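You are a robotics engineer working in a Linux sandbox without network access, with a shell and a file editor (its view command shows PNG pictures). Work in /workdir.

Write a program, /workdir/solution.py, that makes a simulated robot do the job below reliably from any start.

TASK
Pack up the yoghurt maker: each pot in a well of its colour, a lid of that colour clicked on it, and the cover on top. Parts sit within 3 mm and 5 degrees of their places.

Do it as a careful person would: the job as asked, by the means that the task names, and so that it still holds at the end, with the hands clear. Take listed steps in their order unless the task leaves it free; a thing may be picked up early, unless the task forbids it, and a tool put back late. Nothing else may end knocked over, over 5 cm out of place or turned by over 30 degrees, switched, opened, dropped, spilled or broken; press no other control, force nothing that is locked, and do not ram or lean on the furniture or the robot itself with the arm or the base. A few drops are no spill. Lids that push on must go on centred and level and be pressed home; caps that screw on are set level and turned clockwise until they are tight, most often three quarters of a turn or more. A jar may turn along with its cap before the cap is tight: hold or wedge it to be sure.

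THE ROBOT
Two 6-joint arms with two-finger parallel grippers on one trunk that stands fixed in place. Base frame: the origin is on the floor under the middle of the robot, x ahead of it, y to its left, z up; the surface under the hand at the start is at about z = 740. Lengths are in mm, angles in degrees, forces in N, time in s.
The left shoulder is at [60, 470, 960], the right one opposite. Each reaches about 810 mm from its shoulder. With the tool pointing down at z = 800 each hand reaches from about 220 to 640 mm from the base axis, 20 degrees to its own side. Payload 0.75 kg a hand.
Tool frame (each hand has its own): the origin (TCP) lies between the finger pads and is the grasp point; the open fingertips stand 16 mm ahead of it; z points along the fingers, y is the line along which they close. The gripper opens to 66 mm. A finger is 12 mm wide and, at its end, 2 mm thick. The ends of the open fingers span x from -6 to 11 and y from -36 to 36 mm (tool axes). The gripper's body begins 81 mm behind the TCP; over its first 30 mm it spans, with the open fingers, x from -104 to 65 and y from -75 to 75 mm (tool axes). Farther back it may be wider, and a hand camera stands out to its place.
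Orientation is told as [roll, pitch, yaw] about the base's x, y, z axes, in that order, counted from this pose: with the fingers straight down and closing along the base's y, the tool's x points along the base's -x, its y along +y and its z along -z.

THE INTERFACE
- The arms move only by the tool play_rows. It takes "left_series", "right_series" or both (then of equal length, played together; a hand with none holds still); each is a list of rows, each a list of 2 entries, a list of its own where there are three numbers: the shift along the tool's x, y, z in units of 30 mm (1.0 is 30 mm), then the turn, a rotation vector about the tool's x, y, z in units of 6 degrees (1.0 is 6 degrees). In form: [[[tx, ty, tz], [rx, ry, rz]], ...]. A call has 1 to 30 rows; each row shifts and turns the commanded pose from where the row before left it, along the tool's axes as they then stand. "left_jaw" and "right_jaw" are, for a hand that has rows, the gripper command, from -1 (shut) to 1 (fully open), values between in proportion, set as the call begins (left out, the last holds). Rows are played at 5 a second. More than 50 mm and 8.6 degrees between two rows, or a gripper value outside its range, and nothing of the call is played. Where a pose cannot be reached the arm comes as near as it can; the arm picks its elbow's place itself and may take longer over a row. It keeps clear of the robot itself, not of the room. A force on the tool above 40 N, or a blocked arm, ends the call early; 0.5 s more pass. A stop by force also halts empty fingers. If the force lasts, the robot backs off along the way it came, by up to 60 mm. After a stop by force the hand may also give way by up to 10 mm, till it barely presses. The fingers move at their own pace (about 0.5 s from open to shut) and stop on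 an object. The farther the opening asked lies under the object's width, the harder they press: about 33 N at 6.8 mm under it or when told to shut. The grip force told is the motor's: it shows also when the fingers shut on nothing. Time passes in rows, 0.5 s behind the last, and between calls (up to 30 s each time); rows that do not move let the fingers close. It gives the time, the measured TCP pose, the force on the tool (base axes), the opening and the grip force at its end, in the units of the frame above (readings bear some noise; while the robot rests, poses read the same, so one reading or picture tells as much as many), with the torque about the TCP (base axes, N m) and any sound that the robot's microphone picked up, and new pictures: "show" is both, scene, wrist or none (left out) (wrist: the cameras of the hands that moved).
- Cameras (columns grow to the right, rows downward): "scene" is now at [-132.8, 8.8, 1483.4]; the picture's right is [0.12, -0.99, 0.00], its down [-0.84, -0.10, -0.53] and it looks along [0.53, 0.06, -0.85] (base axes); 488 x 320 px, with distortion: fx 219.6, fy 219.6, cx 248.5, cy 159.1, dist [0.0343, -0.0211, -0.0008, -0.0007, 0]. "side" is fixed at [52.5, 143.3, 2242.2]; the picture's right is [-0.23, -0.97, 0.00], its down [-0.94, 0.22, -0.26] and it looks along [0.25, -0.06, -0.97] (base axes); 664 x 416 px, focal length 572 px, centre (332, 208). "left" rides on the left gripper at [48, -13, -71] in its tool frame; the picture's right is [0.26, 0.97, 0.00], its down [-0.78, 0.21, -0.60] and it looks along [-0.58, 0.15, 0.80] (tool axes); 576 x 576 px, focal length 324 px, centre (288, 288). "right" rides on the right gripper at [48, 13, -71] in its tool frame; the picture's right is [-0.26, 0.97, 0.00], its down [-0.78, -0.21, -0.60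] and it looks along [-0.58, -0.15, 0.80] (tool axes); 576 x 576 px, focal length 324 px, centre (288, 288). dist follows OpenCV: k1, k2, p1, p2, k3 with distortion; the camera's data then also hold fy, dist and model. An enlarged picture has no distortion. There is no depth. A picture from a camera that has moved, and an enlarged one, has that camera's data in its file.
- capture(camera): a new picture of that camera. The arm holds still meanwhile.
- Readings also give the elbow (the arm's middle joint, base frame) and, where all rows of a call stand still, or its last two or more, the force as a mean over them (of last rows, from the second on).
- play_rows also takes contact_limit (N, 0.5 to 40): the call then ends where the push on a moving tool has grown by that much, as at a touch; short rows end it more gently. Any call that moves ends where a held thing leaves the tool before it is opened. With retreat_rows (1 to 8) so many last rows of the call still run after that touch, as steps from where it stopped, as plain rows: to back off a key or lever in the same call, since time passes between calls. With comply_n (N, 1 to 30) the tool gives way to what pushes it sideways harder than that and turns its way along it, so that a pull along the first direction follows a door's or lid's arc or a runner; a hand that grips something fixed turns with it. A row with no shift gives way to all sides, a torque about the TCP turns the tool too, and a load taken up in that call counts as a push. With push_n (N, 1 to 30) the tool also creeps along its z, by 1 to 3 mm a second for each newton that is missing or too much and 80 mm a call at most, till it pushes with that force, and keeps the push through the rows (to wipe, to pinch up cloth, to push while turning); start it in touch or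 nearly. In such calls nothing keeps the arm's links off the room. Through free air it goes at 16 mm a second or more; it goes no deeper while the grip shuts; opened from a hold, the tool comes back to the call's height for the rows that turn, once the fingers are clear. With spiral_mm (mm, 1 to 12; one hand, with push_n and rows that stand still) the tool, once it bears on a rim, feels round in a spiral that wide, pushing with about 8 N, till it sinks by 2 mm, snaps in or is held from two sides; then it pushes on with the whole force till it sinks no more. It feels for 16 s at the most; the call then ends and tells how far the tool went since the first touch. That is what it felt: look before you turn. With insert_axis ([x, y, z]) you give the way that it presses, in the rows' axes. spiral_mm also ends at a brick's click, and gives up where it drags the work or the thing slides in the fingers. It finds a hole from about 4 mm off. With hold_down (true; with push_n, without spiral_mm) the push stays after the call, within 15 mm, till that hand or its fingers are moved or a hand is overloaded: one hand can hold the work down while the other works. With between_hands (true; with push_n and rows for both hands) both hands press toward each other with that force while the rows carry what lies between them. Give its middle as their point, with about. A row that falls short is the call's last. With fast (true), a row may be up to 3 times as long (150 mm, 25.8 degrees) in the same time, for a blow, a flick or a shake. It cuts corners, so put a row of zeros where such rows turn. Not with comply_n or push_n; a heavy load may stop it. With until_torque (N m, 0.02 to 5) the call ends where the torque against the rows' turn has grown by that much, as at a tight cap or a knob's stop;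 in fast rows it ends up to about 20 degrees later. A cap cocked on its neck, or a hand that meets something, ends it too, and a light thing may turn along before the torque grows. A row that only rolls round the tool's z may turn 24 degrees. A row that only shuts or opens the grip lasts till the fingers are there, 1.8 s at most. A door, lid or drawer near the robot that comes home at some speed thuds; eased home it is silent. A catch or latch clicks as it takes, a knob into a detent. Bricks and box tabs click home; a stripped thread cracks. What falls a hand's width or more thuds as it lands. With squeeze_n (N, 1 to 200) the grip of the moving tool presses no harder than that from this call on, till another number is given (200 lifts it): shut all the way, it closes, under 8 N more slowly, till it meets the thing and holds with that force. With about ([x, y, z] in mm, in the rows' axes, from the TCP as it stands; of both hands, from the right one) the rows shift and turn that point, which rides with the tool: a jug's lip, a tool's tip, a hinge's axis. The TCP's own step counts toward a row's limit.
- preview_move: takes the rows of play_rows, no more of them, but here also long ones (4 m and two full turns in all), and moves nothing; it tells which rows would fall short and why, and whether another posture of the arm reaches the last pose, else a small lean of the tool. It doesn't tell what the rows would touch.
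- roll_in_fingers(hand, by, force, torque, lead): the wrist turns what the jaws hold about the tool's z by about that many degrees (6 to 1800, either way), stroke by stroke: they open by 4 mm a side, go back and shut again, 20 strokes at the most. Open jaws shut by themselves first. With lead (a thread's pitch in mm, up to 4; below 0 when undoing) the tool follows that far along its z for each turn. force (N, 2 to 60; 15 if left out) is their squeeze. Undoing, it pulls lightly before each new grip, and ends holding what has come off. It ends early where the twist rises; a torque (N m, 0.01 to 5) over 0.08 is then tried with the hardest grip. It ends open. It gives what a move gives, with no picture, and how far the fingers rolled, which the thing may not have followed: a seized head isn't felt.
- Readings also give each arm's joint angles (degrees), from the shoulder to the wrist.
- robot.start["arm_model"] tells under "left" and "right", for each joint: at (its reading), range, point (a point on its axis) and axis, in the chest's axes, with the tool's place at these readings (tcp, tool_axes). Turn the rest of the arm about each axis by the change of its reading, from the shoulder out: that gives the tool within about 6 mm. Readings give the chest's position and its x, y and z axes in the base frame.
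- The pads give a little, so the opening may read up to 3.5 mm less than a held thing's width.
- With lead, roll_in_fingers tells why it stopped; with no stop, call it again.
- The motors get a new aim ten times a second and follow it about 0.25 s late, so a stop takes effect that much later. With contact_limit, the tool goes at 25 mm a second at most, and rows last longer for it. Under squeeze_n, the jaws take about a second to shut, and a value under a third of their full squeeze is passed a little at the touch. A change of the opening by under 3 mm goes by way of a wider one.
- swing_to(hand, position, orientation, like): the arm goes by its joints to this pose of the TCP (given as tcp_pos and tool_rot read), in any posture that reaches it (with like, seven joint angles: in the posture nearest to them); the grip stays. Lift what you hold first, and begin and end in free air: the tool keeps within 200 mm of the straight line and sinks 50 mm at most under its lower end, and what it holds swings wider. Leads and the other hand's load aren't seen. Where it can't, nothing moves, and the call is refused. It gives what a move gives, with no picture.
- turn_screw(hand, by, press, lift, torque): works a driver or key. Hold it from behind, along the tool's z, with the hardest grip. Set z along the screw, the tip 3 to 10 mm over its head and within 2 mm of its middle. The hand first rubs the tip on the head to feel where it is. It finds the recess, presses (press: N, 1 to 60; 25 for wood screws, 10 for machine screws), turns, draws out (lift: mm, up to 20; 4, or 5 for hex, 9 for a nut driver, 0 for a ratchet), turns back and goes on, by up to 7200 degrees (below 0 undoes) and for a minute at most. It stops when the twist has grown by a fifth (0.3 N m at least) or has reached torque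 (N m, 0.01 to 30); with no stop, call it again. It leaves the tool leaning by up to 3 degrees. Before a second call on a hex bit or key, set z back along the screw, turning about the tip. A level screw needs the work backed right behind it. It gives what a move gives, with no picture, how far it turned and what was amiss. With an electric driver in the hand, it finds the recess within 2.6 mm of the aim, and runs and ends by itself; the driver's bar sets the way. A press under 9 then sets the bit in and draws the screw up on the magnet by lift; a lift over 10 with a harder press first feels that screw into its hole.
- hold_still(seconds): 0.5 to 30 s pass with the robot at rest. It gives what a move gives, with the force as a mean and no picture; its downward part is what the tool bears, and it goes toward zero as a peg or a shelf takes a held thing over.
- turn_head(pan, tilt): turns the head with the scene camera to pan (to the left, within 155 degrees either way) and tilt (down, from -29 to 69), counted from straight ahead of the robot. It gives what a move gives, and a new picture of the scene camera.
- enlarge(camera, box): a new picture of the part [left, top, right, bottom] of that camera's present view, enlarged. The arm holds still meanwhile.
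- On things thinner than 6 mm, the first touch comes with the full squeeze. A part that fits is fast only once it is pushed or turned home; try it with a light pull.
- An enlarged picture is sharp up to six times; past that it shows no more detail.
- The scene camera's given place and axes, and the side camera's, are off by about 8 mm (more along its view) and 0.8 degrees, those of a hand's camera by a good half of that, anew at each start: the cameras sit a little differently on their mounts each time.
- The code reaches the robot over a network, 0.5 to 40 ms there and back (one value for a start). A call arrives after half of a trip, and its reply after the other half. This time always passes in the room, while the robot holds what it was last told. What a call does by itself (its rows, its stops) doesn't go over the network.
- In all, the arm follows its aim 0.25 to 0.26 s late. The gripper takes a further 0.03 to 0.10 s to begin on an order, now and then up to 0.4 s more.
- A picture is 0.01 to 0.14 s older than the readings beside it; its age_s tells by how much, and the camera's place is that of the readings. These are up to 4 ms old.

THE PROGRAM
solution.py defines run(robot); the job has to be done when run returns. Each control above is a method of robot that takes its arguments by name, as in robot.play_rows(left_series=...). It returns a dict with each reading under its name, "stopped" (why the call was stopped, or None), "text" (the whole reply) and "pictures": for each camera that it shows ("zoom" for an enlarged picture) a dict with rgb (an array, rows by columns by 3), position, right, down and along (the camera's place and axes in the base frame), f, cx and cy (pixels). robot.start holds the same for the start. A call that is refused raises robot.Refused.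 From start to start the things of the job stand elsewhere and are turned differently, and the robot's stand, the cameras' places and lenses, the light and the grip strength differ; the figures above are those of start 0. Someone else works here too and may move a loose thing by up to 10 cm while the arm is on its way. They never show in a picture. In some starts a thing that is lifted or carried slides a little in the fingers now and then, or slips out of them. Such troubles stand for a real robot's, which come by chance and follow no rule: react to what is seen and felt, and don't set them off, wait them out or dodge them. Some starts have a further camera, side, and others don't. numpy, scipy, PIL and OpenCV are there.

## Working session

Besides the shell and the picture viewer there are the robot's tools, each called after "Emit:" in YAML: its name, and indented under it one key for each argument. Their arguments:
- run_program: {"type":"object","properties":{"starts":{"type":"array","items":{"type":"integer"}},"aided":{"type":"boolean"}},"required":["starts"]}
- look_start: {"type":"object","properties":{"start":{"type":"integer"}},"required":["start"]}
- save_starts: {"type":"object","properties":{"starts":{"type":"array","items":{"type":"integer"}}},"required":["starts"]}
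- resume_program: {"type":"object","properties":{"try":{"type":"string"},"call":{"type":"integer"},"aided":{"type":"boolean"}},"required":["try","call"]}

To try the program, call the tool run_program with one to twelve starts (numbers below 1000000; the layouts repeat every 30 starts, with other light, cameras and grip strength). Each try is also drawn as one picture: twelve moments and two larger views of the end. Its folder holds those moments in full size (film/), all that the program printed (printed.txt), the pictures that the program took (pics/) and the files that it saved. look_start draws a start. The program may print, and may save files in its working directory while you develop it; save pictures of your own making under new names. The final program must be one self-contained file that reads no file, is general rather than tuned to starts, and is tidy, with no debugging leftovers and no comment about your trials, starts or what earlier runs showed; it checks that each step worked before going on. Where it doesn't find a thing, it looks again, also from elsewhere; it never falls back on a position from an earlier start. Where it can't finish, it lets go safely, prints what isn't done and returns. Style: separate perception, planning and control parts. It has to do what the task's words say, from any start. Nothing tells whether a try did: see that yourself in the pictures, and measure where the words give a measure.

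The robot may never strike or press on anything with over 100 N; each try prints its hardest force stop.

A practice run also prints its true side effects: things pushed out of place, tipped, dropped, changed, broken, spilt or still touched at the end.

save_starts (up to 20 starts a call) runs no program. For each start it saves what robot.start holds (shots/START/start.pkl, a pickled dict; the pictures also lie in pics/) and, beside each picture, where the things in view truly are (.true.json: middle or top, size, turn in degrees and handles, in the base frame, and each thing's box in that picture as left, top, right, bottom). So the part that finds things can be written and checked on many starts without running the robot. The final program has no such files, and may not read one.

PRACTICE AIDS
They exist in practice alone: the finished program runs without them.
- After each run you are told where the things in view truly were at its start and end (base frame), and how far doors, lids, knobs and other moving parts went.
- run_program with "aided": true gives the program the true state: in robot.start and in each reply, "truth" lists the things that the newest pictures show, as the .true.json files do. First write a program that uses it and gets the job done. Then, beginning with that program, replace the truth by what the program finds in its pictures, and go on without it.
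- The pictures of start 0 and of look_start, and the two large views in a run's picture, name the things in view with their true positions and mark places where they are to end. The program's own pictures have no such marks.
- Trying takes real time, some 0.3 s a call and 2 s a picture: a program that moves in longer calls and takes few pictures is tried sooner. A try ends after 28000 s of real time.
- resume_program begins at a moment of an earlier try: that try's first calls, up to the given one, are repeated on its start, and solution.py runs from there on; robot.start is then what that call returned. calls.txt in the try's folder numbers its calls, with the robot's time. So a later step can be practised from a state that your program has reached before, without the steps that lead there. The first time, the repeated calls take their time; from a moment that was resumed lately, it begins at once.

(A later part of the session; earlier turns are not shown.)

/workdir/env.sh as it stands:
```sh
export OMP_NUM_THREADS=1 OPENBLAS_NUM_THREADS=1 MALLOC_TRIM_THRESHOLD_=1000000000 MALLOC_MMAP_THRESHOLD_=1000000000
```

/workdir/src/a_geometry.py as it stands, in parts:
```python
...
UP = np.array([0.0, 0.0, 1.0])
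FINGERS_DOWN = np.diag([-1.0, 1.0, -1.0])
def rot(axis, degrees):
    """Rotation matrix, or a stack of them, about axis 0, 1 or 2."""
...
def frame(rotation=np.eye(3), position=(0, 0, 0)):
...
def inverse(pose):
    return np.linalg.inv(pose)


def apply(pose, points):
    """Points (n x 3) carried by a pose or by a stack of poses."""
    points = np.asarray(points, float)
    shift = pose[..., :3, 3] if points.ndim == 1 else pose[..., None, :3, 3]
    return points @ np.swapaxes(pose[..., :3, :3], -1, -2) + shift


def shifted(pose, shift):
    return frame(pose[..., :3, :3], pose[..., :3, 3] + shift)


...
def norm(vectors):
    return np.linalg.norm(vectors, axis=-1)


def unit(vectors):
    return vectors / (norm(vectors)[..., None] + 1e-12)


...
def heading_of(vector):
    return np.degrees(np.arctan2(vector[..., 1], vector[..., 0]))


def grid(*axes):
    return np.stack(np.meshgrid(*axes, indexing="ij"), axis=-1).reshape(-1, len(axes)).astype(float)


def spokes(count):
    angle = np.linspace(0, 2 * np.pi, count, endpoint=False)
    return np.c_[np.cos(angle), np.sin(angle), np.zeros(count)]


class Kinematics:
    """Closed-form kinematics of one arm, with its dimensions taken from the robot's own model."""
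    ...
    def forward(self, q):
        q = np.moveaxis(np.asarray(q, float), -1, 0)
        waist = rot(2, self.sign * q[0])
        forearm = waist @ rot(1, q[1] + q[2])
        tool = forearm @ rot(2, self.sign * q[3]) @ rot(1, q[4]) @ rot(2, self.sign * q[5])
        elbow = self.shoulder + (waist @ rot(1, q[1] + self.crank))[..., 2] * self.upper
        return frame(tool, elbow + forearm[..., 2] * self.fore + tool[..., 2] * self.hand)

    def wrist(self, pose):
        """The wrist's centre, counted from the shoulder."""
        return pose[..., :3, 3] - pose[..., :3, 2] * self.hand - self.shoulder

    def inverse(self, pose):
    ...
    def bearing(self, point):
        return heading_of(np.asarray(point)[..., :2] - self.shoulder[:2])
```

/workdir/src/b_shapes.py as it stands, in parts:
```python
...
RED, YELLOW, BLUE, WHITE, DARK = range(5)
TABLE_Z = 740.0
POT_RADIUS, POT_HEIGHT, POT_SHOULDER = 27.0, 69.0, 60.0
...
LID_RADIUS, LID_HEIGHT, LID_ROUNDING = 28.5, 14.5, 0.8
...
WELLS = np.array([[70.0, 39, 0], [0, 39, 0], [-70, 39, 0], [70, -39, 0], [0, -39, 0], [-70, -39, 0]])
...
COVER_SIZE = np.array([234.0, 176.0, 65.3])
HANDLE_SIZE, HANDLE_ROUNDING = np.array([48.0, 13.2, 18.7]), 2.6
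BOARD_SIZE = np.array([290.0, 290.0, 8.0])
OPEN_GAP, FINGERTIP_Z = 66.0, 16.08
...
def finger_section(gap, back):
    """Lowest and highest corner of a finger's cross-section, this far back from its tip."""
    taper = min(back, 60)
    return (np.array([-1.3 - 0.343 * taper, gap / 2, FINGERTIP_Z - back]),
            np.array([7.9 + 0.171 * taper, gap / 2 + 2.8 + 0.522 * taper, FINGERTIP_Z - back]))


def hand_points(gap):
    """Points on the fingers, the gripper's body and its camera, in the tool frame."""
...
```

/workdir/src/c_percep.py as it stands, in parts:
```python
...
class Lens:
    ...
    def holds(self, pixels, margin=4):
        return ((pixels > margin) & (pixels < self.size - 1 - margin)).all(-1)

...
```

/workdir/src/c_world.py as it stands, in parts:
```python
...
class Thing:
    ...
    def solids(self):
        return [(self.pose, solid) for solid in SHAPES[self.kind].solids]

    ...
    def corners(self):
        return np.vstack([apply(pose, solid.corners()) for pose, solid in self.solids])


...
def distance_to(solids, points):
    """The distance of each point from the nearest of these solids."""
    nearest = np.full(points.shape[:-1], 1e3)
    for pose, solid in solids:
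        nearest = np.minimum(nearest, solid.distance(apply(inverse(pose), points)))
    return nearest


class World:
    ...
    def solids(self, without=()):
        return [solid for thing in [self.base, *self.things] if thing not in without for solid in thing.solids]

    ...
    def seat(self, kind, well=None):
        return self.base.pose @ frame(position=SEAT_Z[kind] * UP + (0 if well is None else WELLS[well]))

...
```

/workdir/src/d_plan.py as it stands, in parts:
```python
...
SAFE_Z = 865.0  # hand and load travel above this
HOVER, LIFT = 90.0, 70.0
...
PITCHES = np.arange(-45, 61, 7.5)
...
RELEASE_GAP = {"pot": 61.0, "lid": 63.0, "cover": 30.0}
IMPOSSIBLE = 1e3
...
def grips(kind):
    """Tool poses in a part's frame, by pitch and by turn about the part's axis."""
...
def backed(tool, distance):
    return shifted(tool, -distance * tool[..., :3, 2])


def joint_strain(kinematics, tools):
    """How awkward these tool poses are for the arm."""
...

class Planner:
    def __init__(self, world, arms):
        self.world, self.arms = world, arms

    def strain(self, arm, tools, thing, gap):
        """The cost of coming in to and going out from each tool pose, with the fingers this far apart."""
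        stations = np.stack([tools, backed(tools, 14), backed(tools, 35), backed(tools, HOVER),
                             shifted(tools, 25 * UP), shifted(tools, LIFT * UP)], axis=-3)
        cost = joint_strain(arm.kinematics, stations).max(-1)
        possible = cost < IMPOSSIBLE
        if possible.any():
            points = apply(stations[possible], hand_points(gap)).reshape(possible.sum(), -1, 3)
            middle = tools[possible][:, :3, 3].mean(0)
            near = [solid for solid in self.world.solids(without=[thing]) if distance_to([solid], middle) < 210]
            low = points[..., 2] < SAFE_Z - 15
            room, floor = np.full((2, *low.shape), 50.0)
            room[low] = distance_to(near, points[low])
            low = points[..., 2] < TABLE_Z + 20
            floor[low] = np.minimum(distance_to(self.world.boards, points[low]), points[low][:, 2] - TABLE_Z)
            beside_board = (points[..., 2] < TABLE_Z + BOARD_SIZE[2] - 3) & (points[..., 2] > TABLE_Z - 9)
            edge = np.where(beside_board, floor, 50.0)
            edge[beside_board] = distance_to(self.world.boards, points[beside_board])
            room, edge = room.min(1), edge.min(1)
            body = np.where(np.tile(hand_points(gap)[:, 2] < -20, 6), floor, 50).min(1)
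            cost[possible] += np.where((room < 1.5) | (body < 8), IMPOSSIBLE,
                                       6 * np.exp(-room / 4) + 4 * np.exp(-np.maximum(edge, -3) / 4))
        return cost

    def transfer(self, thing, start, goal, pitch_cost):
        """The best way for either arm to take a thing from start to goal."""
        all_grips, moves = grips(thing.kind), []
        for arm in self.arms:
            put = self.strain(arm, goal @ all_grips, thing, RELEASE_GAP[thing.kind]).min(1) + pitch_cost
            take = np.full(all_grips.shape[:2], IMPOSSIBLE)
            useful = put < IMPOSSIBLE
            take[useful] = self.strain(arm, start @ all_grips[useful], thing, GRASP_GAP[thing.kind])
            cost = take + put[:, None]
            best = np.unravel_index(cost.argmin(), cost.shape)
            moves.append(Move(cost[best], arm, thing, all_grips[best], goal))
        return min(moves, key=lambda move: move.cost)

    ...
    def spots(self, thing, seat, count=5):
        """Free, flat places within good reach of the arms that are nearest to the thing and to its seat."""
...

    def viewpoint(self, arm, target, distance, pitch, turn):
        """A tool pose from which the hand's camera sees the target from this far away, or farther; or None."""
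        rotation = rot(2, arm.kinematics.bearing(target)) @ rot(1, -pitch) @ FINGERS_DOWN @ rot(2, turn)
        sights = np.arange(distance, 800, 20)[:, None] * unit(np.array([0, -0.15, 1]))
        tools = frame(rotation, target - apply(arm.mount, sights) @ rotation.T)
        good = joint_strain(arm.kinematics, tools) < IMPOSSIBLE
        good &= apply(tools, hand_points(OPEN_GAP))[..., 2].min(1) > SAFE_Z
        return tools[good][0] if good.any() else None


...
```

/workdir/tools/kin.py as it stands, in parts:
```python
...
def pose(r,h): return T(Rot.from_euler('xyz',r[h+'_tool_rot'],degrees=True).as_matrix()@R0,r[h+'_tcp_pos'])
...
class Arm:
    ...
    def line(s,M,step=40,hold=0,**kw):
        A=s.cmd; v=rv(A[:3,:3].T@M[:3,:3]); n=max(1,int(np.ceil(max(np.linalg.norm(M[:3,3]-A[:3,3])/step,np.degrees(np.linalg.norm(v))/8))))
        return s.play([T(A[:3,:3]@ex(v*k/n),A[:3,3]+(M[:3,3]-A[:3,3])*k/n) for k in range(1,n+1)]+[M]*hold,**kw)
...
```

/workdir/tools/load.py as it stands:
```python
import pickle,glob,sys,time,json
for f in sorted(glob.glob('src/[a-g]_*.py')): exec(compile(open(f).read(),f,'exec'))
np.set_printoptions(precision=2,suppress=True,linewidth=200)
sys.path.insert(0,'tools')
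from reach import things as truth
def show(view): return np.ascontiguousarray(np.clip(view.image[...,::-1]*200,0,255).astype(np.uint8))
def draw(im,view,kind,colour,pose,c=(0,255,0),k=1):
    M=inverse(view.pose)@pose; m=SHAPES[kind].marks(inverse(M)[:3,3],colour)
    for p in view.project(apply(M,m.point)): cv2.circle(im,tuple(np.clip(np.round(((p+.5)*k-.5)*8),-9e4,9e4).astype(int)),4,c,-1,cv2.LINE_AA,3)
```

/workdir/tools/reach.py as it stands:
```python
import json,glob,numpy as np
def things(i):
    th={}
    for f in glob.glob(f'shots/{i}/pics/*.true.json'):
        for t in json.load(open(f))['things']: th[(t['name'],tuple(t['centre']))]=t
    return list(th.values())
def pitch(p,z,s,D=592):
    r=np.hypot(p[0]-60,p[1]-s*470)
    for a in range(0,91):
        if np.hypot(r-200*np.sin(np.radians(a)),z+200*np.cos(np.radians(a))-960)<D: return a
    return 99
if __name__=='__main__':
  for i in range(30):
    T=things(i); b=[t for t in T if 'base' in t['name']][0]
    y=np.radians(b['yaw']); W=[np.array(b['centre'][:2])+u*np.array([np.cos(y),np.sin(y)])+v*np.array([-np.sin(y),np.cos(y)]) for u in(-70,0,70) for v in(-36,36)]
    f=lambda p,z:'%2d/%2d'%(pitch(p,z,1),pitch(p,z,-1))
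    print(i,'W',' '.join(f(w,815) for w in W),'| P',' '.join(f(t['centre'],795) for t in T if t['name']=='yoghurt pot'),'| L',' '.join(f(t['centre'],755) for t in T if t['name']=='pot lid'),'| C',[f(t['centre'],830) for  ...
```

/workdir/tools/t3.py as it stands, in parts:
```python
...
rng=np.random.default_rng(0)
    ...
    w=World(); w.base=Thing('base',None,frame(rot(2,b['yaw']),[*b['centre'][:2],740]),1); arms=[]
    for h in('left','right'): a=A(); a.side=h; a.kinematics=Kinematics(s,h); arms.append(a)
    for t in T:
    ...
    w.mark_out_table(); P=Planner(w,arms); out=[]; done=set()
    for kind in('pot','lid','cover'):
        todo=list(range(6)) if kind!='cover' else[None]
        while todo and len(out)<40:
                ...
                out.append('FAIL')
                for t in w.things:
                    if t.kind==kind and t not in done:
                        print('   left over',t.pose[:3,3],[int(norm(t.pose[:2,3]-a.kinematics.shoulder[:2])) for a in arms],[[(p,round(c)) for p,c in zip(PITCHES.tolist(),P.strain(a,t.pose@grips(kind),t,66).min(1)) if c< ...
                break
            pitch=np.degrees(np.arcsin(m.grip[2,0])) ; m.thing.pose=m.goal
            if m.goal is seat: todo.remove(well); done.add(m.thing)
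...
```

```bash
cd /workdir; . ./env.sh; python - <<'E'
s=open('src/d_plan.py').read()
a=s.index('    def strain('); b=s.index('    def transfer(')
s=s[:a]+'''    def strain(self, arm, tools, thing, gap):
        """The cost of coming down to and going up from each tool pose, with the fingers this far apart."""
        stations = np.stack([shifted(tools, height * UP) for height in (0, 14, 35, LIFT)], axis=-3)
        cost = joint_strain(arm.kinematics, stations).max(-1)
        possible = cost < IMPOSSIBLE
        if possible.any():
            hand = hand_points(gap)
            points = apply(stations[possible], hand)
            middle = tools[possible][:, :3, 3].mean(0)
            near = [solid for solid in self.world.solids(without=[thing]) if distance_to([solid], middle) < 210]
            room = clearance(near, points, SAFE_Z - 15).min((1, 2))
            body = points[:, 0, hand[:, 2] < -20, 2].min(1) - TABLE_Z - BOARD_SIZE[2]
            boards = clearance(self.world.boards, points[:, 0], TABLE_Z + BOARD_SIZE[2] - 2).min(1)
            cost[possible] += np.where((room < 1.5) | (body < 5), IMPOSSIBLE,
                                       6 * np.exp(-room / 4) + 5 * np.exp(-boards / 5))
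        return cost

'''+s[b:]
s=s.replace('''class Planner:''','''def clearance(solids, points, ceiling):
    """How far the points are from the solids; those above the ceiling count as clear."""
    room, low = np.full(points.shape[:-1], 50.0), points[..., 2] < ceiling
    room[low] = distance_to(solids, points[low])
    return room


class Planner:''')
s=s.replace('''    def viewpoint(self''','''    def lookout(self, arm, tool):
        """A pose above a grasp pose, with much the same turn, from which the camera sees between the fingers."""
        leans = frame(rot(1, np.arange(-45, 46, 7.5)))
        tools = np.stack([backed(tool @ leans, distance) for distance in (HOVER, 1.5 * HOVER, 2.2 * HOVER)])
        room = clearance(self.world.solids(), apply(tools, hand_points(OPEN_GAP)), SAFE_Z).min(-1)
        cost = joint_strain(arm.kinematics, tools) + IMPOSSIBLE * (room < 12) + [[0], [2], [5]]
        cost += (np.arange(-45, 46, 7.5) / 20) ** 2 + 3 * (1 + tools[..., 2, 2])
        return tools.reshape(-1, 4, 4)[cost.argmin()] if cost.min() < IMPOSSIBLE else None

    def viewpoint(self''')
open('src/d_plan.py','w').write(s)
s=open('tools/t3.py').read()
s=s.replace("todo=list(range(6)) if","todo=sorted(range(6),key=lambda k:-min(norm(w.seat(kind,k)[:2,3]-a.kinematics.shoulder[:2]) for a in arms)) if")
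s=s.replace("[sp[:2,3] for sp in P.spots(t,seat)])","seat[:2,3],[[(p,round(c)) for p,c in zip(PITCHES.tolist(),P.strain(a,seat@grips(kind),t,RELEASE_GAP[kind]).min(1)) if c<999] for a in arms])")
s=s.replace("m.thing.pose=m.goal","assert P.lookout(m.arm,m.thing.pose@m.grip) is not None; m.thing.pose=m.goal")
open('tools/t3.py','w').write(s)
E
python tools/t3.py 3 4 5 8 9 10 15 18 20 21 22 29
```

```text
   left over [ 724.  -116.   739.5] [885, 752] [[], []] [431.58 297.6 ] [[(-45.0, 4), (-37.5, 2), (-30.0, 2), (-22.5, 2), (-15.0, 1), (-7.5, 1), (0.0, 1), (7.5, 1), (15.0, 1), (22.5, 1), (30.0, 3), (37.5, 4), (45.0, 4), (52.5, 6), (60.0, 6)], []]
3 18 r22:8 L7:1 L38:7 r22:8 L7:1 r15:9 L22:3 r45:10 L22:3 skip FAIL L-0:2 L-0:2 L-0:2 L7:2 L22:3 L7:0 L-0:1 12s
   left over [ 739.  -218.   739.5] [966, 724] [[], []] [483.68  76.99] [[(-45.0, 6), (-37.5, 3), (-30.0, 3), (-22.5, 3), (-15.0, 2), (-7.5, 2), (0.0, 2), (7.5, 1), (15.0, 1), (22.5, 1), (30.0, 1), (37.5, 2), (45.0, 7)], []]
4 16 R30:4 r38:12 L15:2 R15:2 R7:1 skip R22:3 skip FAIL L30:7 L22:6 R22:3 R7:2 L7:1 L-0:2 L22:3 6s
5 15 R22:3 R-38:7 R15:2 L38:6 R38:4 l-45:11 L-0:1 L22:3 L7:3 L7:2 L-0:2 R30:5 r-0:10 L30:4 L7:1 6s
8 18 r7:7 L7:1 L22:2 L-0:1 r15:7 L7:1 l53:12 L-0:1 r30:8 L-0:1 L7:2 L7:2 L-0:2 L-0:2 L38:7 r15:8 L-0:2 L-0:1 11s
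   left over [ 715.  -123.   739.5] [883, 741] [[], []] [373.4  152.58] [[(-45.0, 2), (-37.5, 2), (-30.0, 1), (-22.5, 1), (-15.0, 1), (-7.5, 1), (0.0, 1), (7.5, 1), (15.0, 1), (22.5, 1), (30.0, 3), (37.5, 4), (45.0, 4), (52.5, 4), (60.0, 4)], [(-45.0, 3), (-37.5, 3), (37.5, 2), (45.0, 1), (52.5, 3), (60.0, 6)]]
9 20 r-0:7 L-0:1 r15:7 L-0:1 l45:12 L30:3 L22:3 skip r7:7 skip L-0:1 skip FAIL L-0:2 L-0:2 L38:7 L38:7 R38:6 L7:2 L-0:1 14s
   left over [688.   70.  739.5] [744, 828] [[], []] [430.78 455.31] [[(-45.0, 3), (-37.5, 1), (-30.0, 1), (-22.5, 1), (-15.0, 1), (-7.5, 1), (0.0, 1), (7.5, 1), (15.0, 2), (22.5, 2), (30.0, 4), (37.5, 4), (45.0, 4), (52.5, 5), (60.0, 5)], []]
10 15 L15:2 L-0:1 L-0:1 L15:2 L30:6 skip FAIL L7:2 L-0:2 L-0:2 L-0:2 r-0:8 L-0:2 L-0:0 L-0:1 7s
   left over [695.  -98.  739.5] [851, 735] [[], []] [545.72 296.95] [[(-45.0, 3), (-37.5, 3), (-30.0, 2), (-22.5, 2), (-15.0, 1), (-7.5, 1), (0.0, 1), (7.5, 1), (15.0, 1), (22.5, 2), (30.0, 2), (37.5, 4), (45.0, 4), (52.5, 5), (60.0, 5)], []]
15 18 L22:2 r22:9 L22:3 r22:9 L22:3 r22:9 L22:3 L-0:1 skip FAIL L22:3 L15:2 L7:2 L7:2 r22:8 L-0:2 L22:2 L7:2 11s
   left over [668. 265. 740.] [641, 953] [[], []] [480. 160.] [[(-45.0, 3), (-37.5, 3), (-30.0, 2), (-22.5, 2), (-15.0, 2), (-7.5, 2), (0.0, 2), (7.5, 2), (15.0, 2), (22.5, 2), (30.0, 2), (37.5, 3), (45.0, 4), (52.5, 4), (60.0, 5)], []]
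18 21 L7:1 r22:8 L-0:1 L30:3 L30:5 r45:8 L-0:1 l45:11 L-0:1 L7:2 L-0:2 L-0:2 skip r15:8 skip L-0:2 skip L22:3 skip FAIL L-0:0 29s
   left over [ 718.  -151.   739.5] [904, 731] [[], []] [409.9  297.54] [[(-45.0, 2), (-37.5, 1), (-30.0, 1), (-22.5, 1), (-15.0, 1), (-7.5, 1), (0.0, 1), (7.5, 1), (15.0, 1), (22.5, 1), (30.0, 3), (37.5, 4), (45.0, 4), (52.5, 4), (60.0, 7)], []]
   left over [690.  -65.  739.5] [826, 748] [[], []] [409.9  297.54] [[(-45.0, 2), (-37.5, 1), (-30.0, 1), (-22.5, 1), (-15.0, 1), (-7.5, 1), (0.0, 1), (7.5, 1), (15.0, 1), (22.5, 1), (30.0, 3), (37.5, 4), (45.0, 4), (52.5, 4), (60.0, 7)], []]
20 16 L15:2 L38:7 L15:2 L38:7 skip skip FAIL L-0:2 L-0:2 L-0:2 L-0:2 r-0:6 L-0:0 r-0:6 L-0:0 L-0:0 10s
   left over [ 762.  -260.   739.5] [1012, 732] [[], []] [480. 130.] [[(-45.0, 6), (-37.5, 3), (-30.0, 2), (-22.5, 2), (-15.0, 2), (-7.5, 1), (0.0, 1), (7.5, 1), (15.0, 1), (22.5, 1), (30.0, 2), (37.5, 3), (45.0, 4)], []]
21 22 L22:3 r-0:9 L22:3 R30:4 r38:12 L22:3 skip r7:9 skip L22:3 skip FAIL r-0:9 L22:3 L15:2 L7:2 L7:2 r7:7 L22:1 r-0:9 L22:3 L7:1 11s
   left over [638.    0.  739.5] [744, 744] [[], []] [430. 180.] [[(-45.0, 4), (-37.5, 2), (-30.0, 2), (-22.5, 2), (-15.0, 1), (-7.5, 1), (0.0, 1), (7.5, 1), (15.0, 1), (22.5, 2), (30.0, 2), (37.5, 4), (45.0, 4)], []]
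22 20 L22:3 r7:7 L7:1 L30:4 r-0:7 L7:1 skip r45:11 skip L7:1 skip FAIL L15:2 L-0:2 L-0:2 L7:3 r22:7 L-0:0 L7:2 L-0:0 16s
   left over [ 431.  -291.   747.5] [846, 411] [[], [(-45.0, 0), (-37.5, 0), (-30.0, 0), (-22.5, 0), (-15.0, 0), (-7.5, 0), (0.0, 0), (7.5, 0), (15.0, 0), (22.5, 0), (30.0, 2), (37.5, 2), (45.0, 2), (52.5, 2), (60.0, 2)]] [430. 150.] [[(-45.0, 3), (-37.5, 2), (-30.0, 2), (-22.5, 1), (-15.0, 1), (-7.5, 1), (0.0, 1), (7.5, 1), (15.0, 1), (22.5, 1), (30.0, 2), (37.5, 3), (45.0, 4), (52.5, 4), (60.0, 5)], [(-45.0, 3), (45.0, 2), (52.5, 2), (60.0, 8)]]
   left over [ 747.  -207.   739.5] [964, 735] [[], []] [430. 150.] [[(-45.0, 3), (-37.5, 2), (-30.0, 2), (-22.5, 1), (-15.0, 1), (-7.5, 1), (0.0, 1), (7.5, 1), (15.0, 1), (22.5, 1), (30.0, 2), (37.5, 3), (45.0, 4), (52.5, 4), (60.0, 5)], [(-45.0, 3), (45.0, 2), (52.5, 2), (60.0, 8)]]
29 15 R22:3 R-38:7 R15:2 L38:7 skip skip FAIL L22:3 L7:2 L7:2 L-0:2 R30:4 r-0:7 L22:1 L7:1 6s
```

```bash
cd /workdir; . ./env.sh; cat > tools/t4.py <<'E'
exec(open('tools/load.py').read())
s=pickle.load(open('shots/3/start.pkl','rb')); k=Kinematics(s,'right'); print(k.shoulder,k.upper,k.fore,k.hand,k.crank,k.limits.T)
G=frame(position=[724,-116,740])@grips('pot')
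for i in(-3,-2,-1):
    for h in(0,70):
        t=shifted(G[i,3],h*UP); print(PITCHES[i],k.inverse(t),norm(k.wrist(t)),t[:3,3])
E
python tools/t4.py
```

```text
[  60. -470.  960.] 305.8859101037509 299.92615757882805 199.74170821338242 11.22583832473835 [[-175. -104.    2. -175. -105. -175.]
 [ 175.   70.  178.  175.  126.  175.]]
45.0 [27.6  80.69 11.23  2.48 43.13 -3.51] 607.7858013565145 [ 720.63 -117.94  798.42]
45.0 [27.6  74.1  11.23  2.22 49.72 -3.13] 609.472269746385 [ 720.63 -117.94  868.42]
52.5 [27.53 70.01 36.88  5.55 20.72 -6.7 ] 590.6925980810041 [ 719.82 -118.41  797.85]
52.5 [27.53 62.94 37.44  4.29 27.22 -5.32] 590.034353727582 [ 719.82 -118.41  867.85]
60.0 [ 27.46  67.59  46.47  20.28   6.35 -21.44] 577.3881629558465 [ 719.08 -118.84  797.17]
60.0 [ 27.46  59.61  48.54  10.56  12.08 -11.6 ] 573.98790857281 [ 719.08 -118.84  867.17]
```

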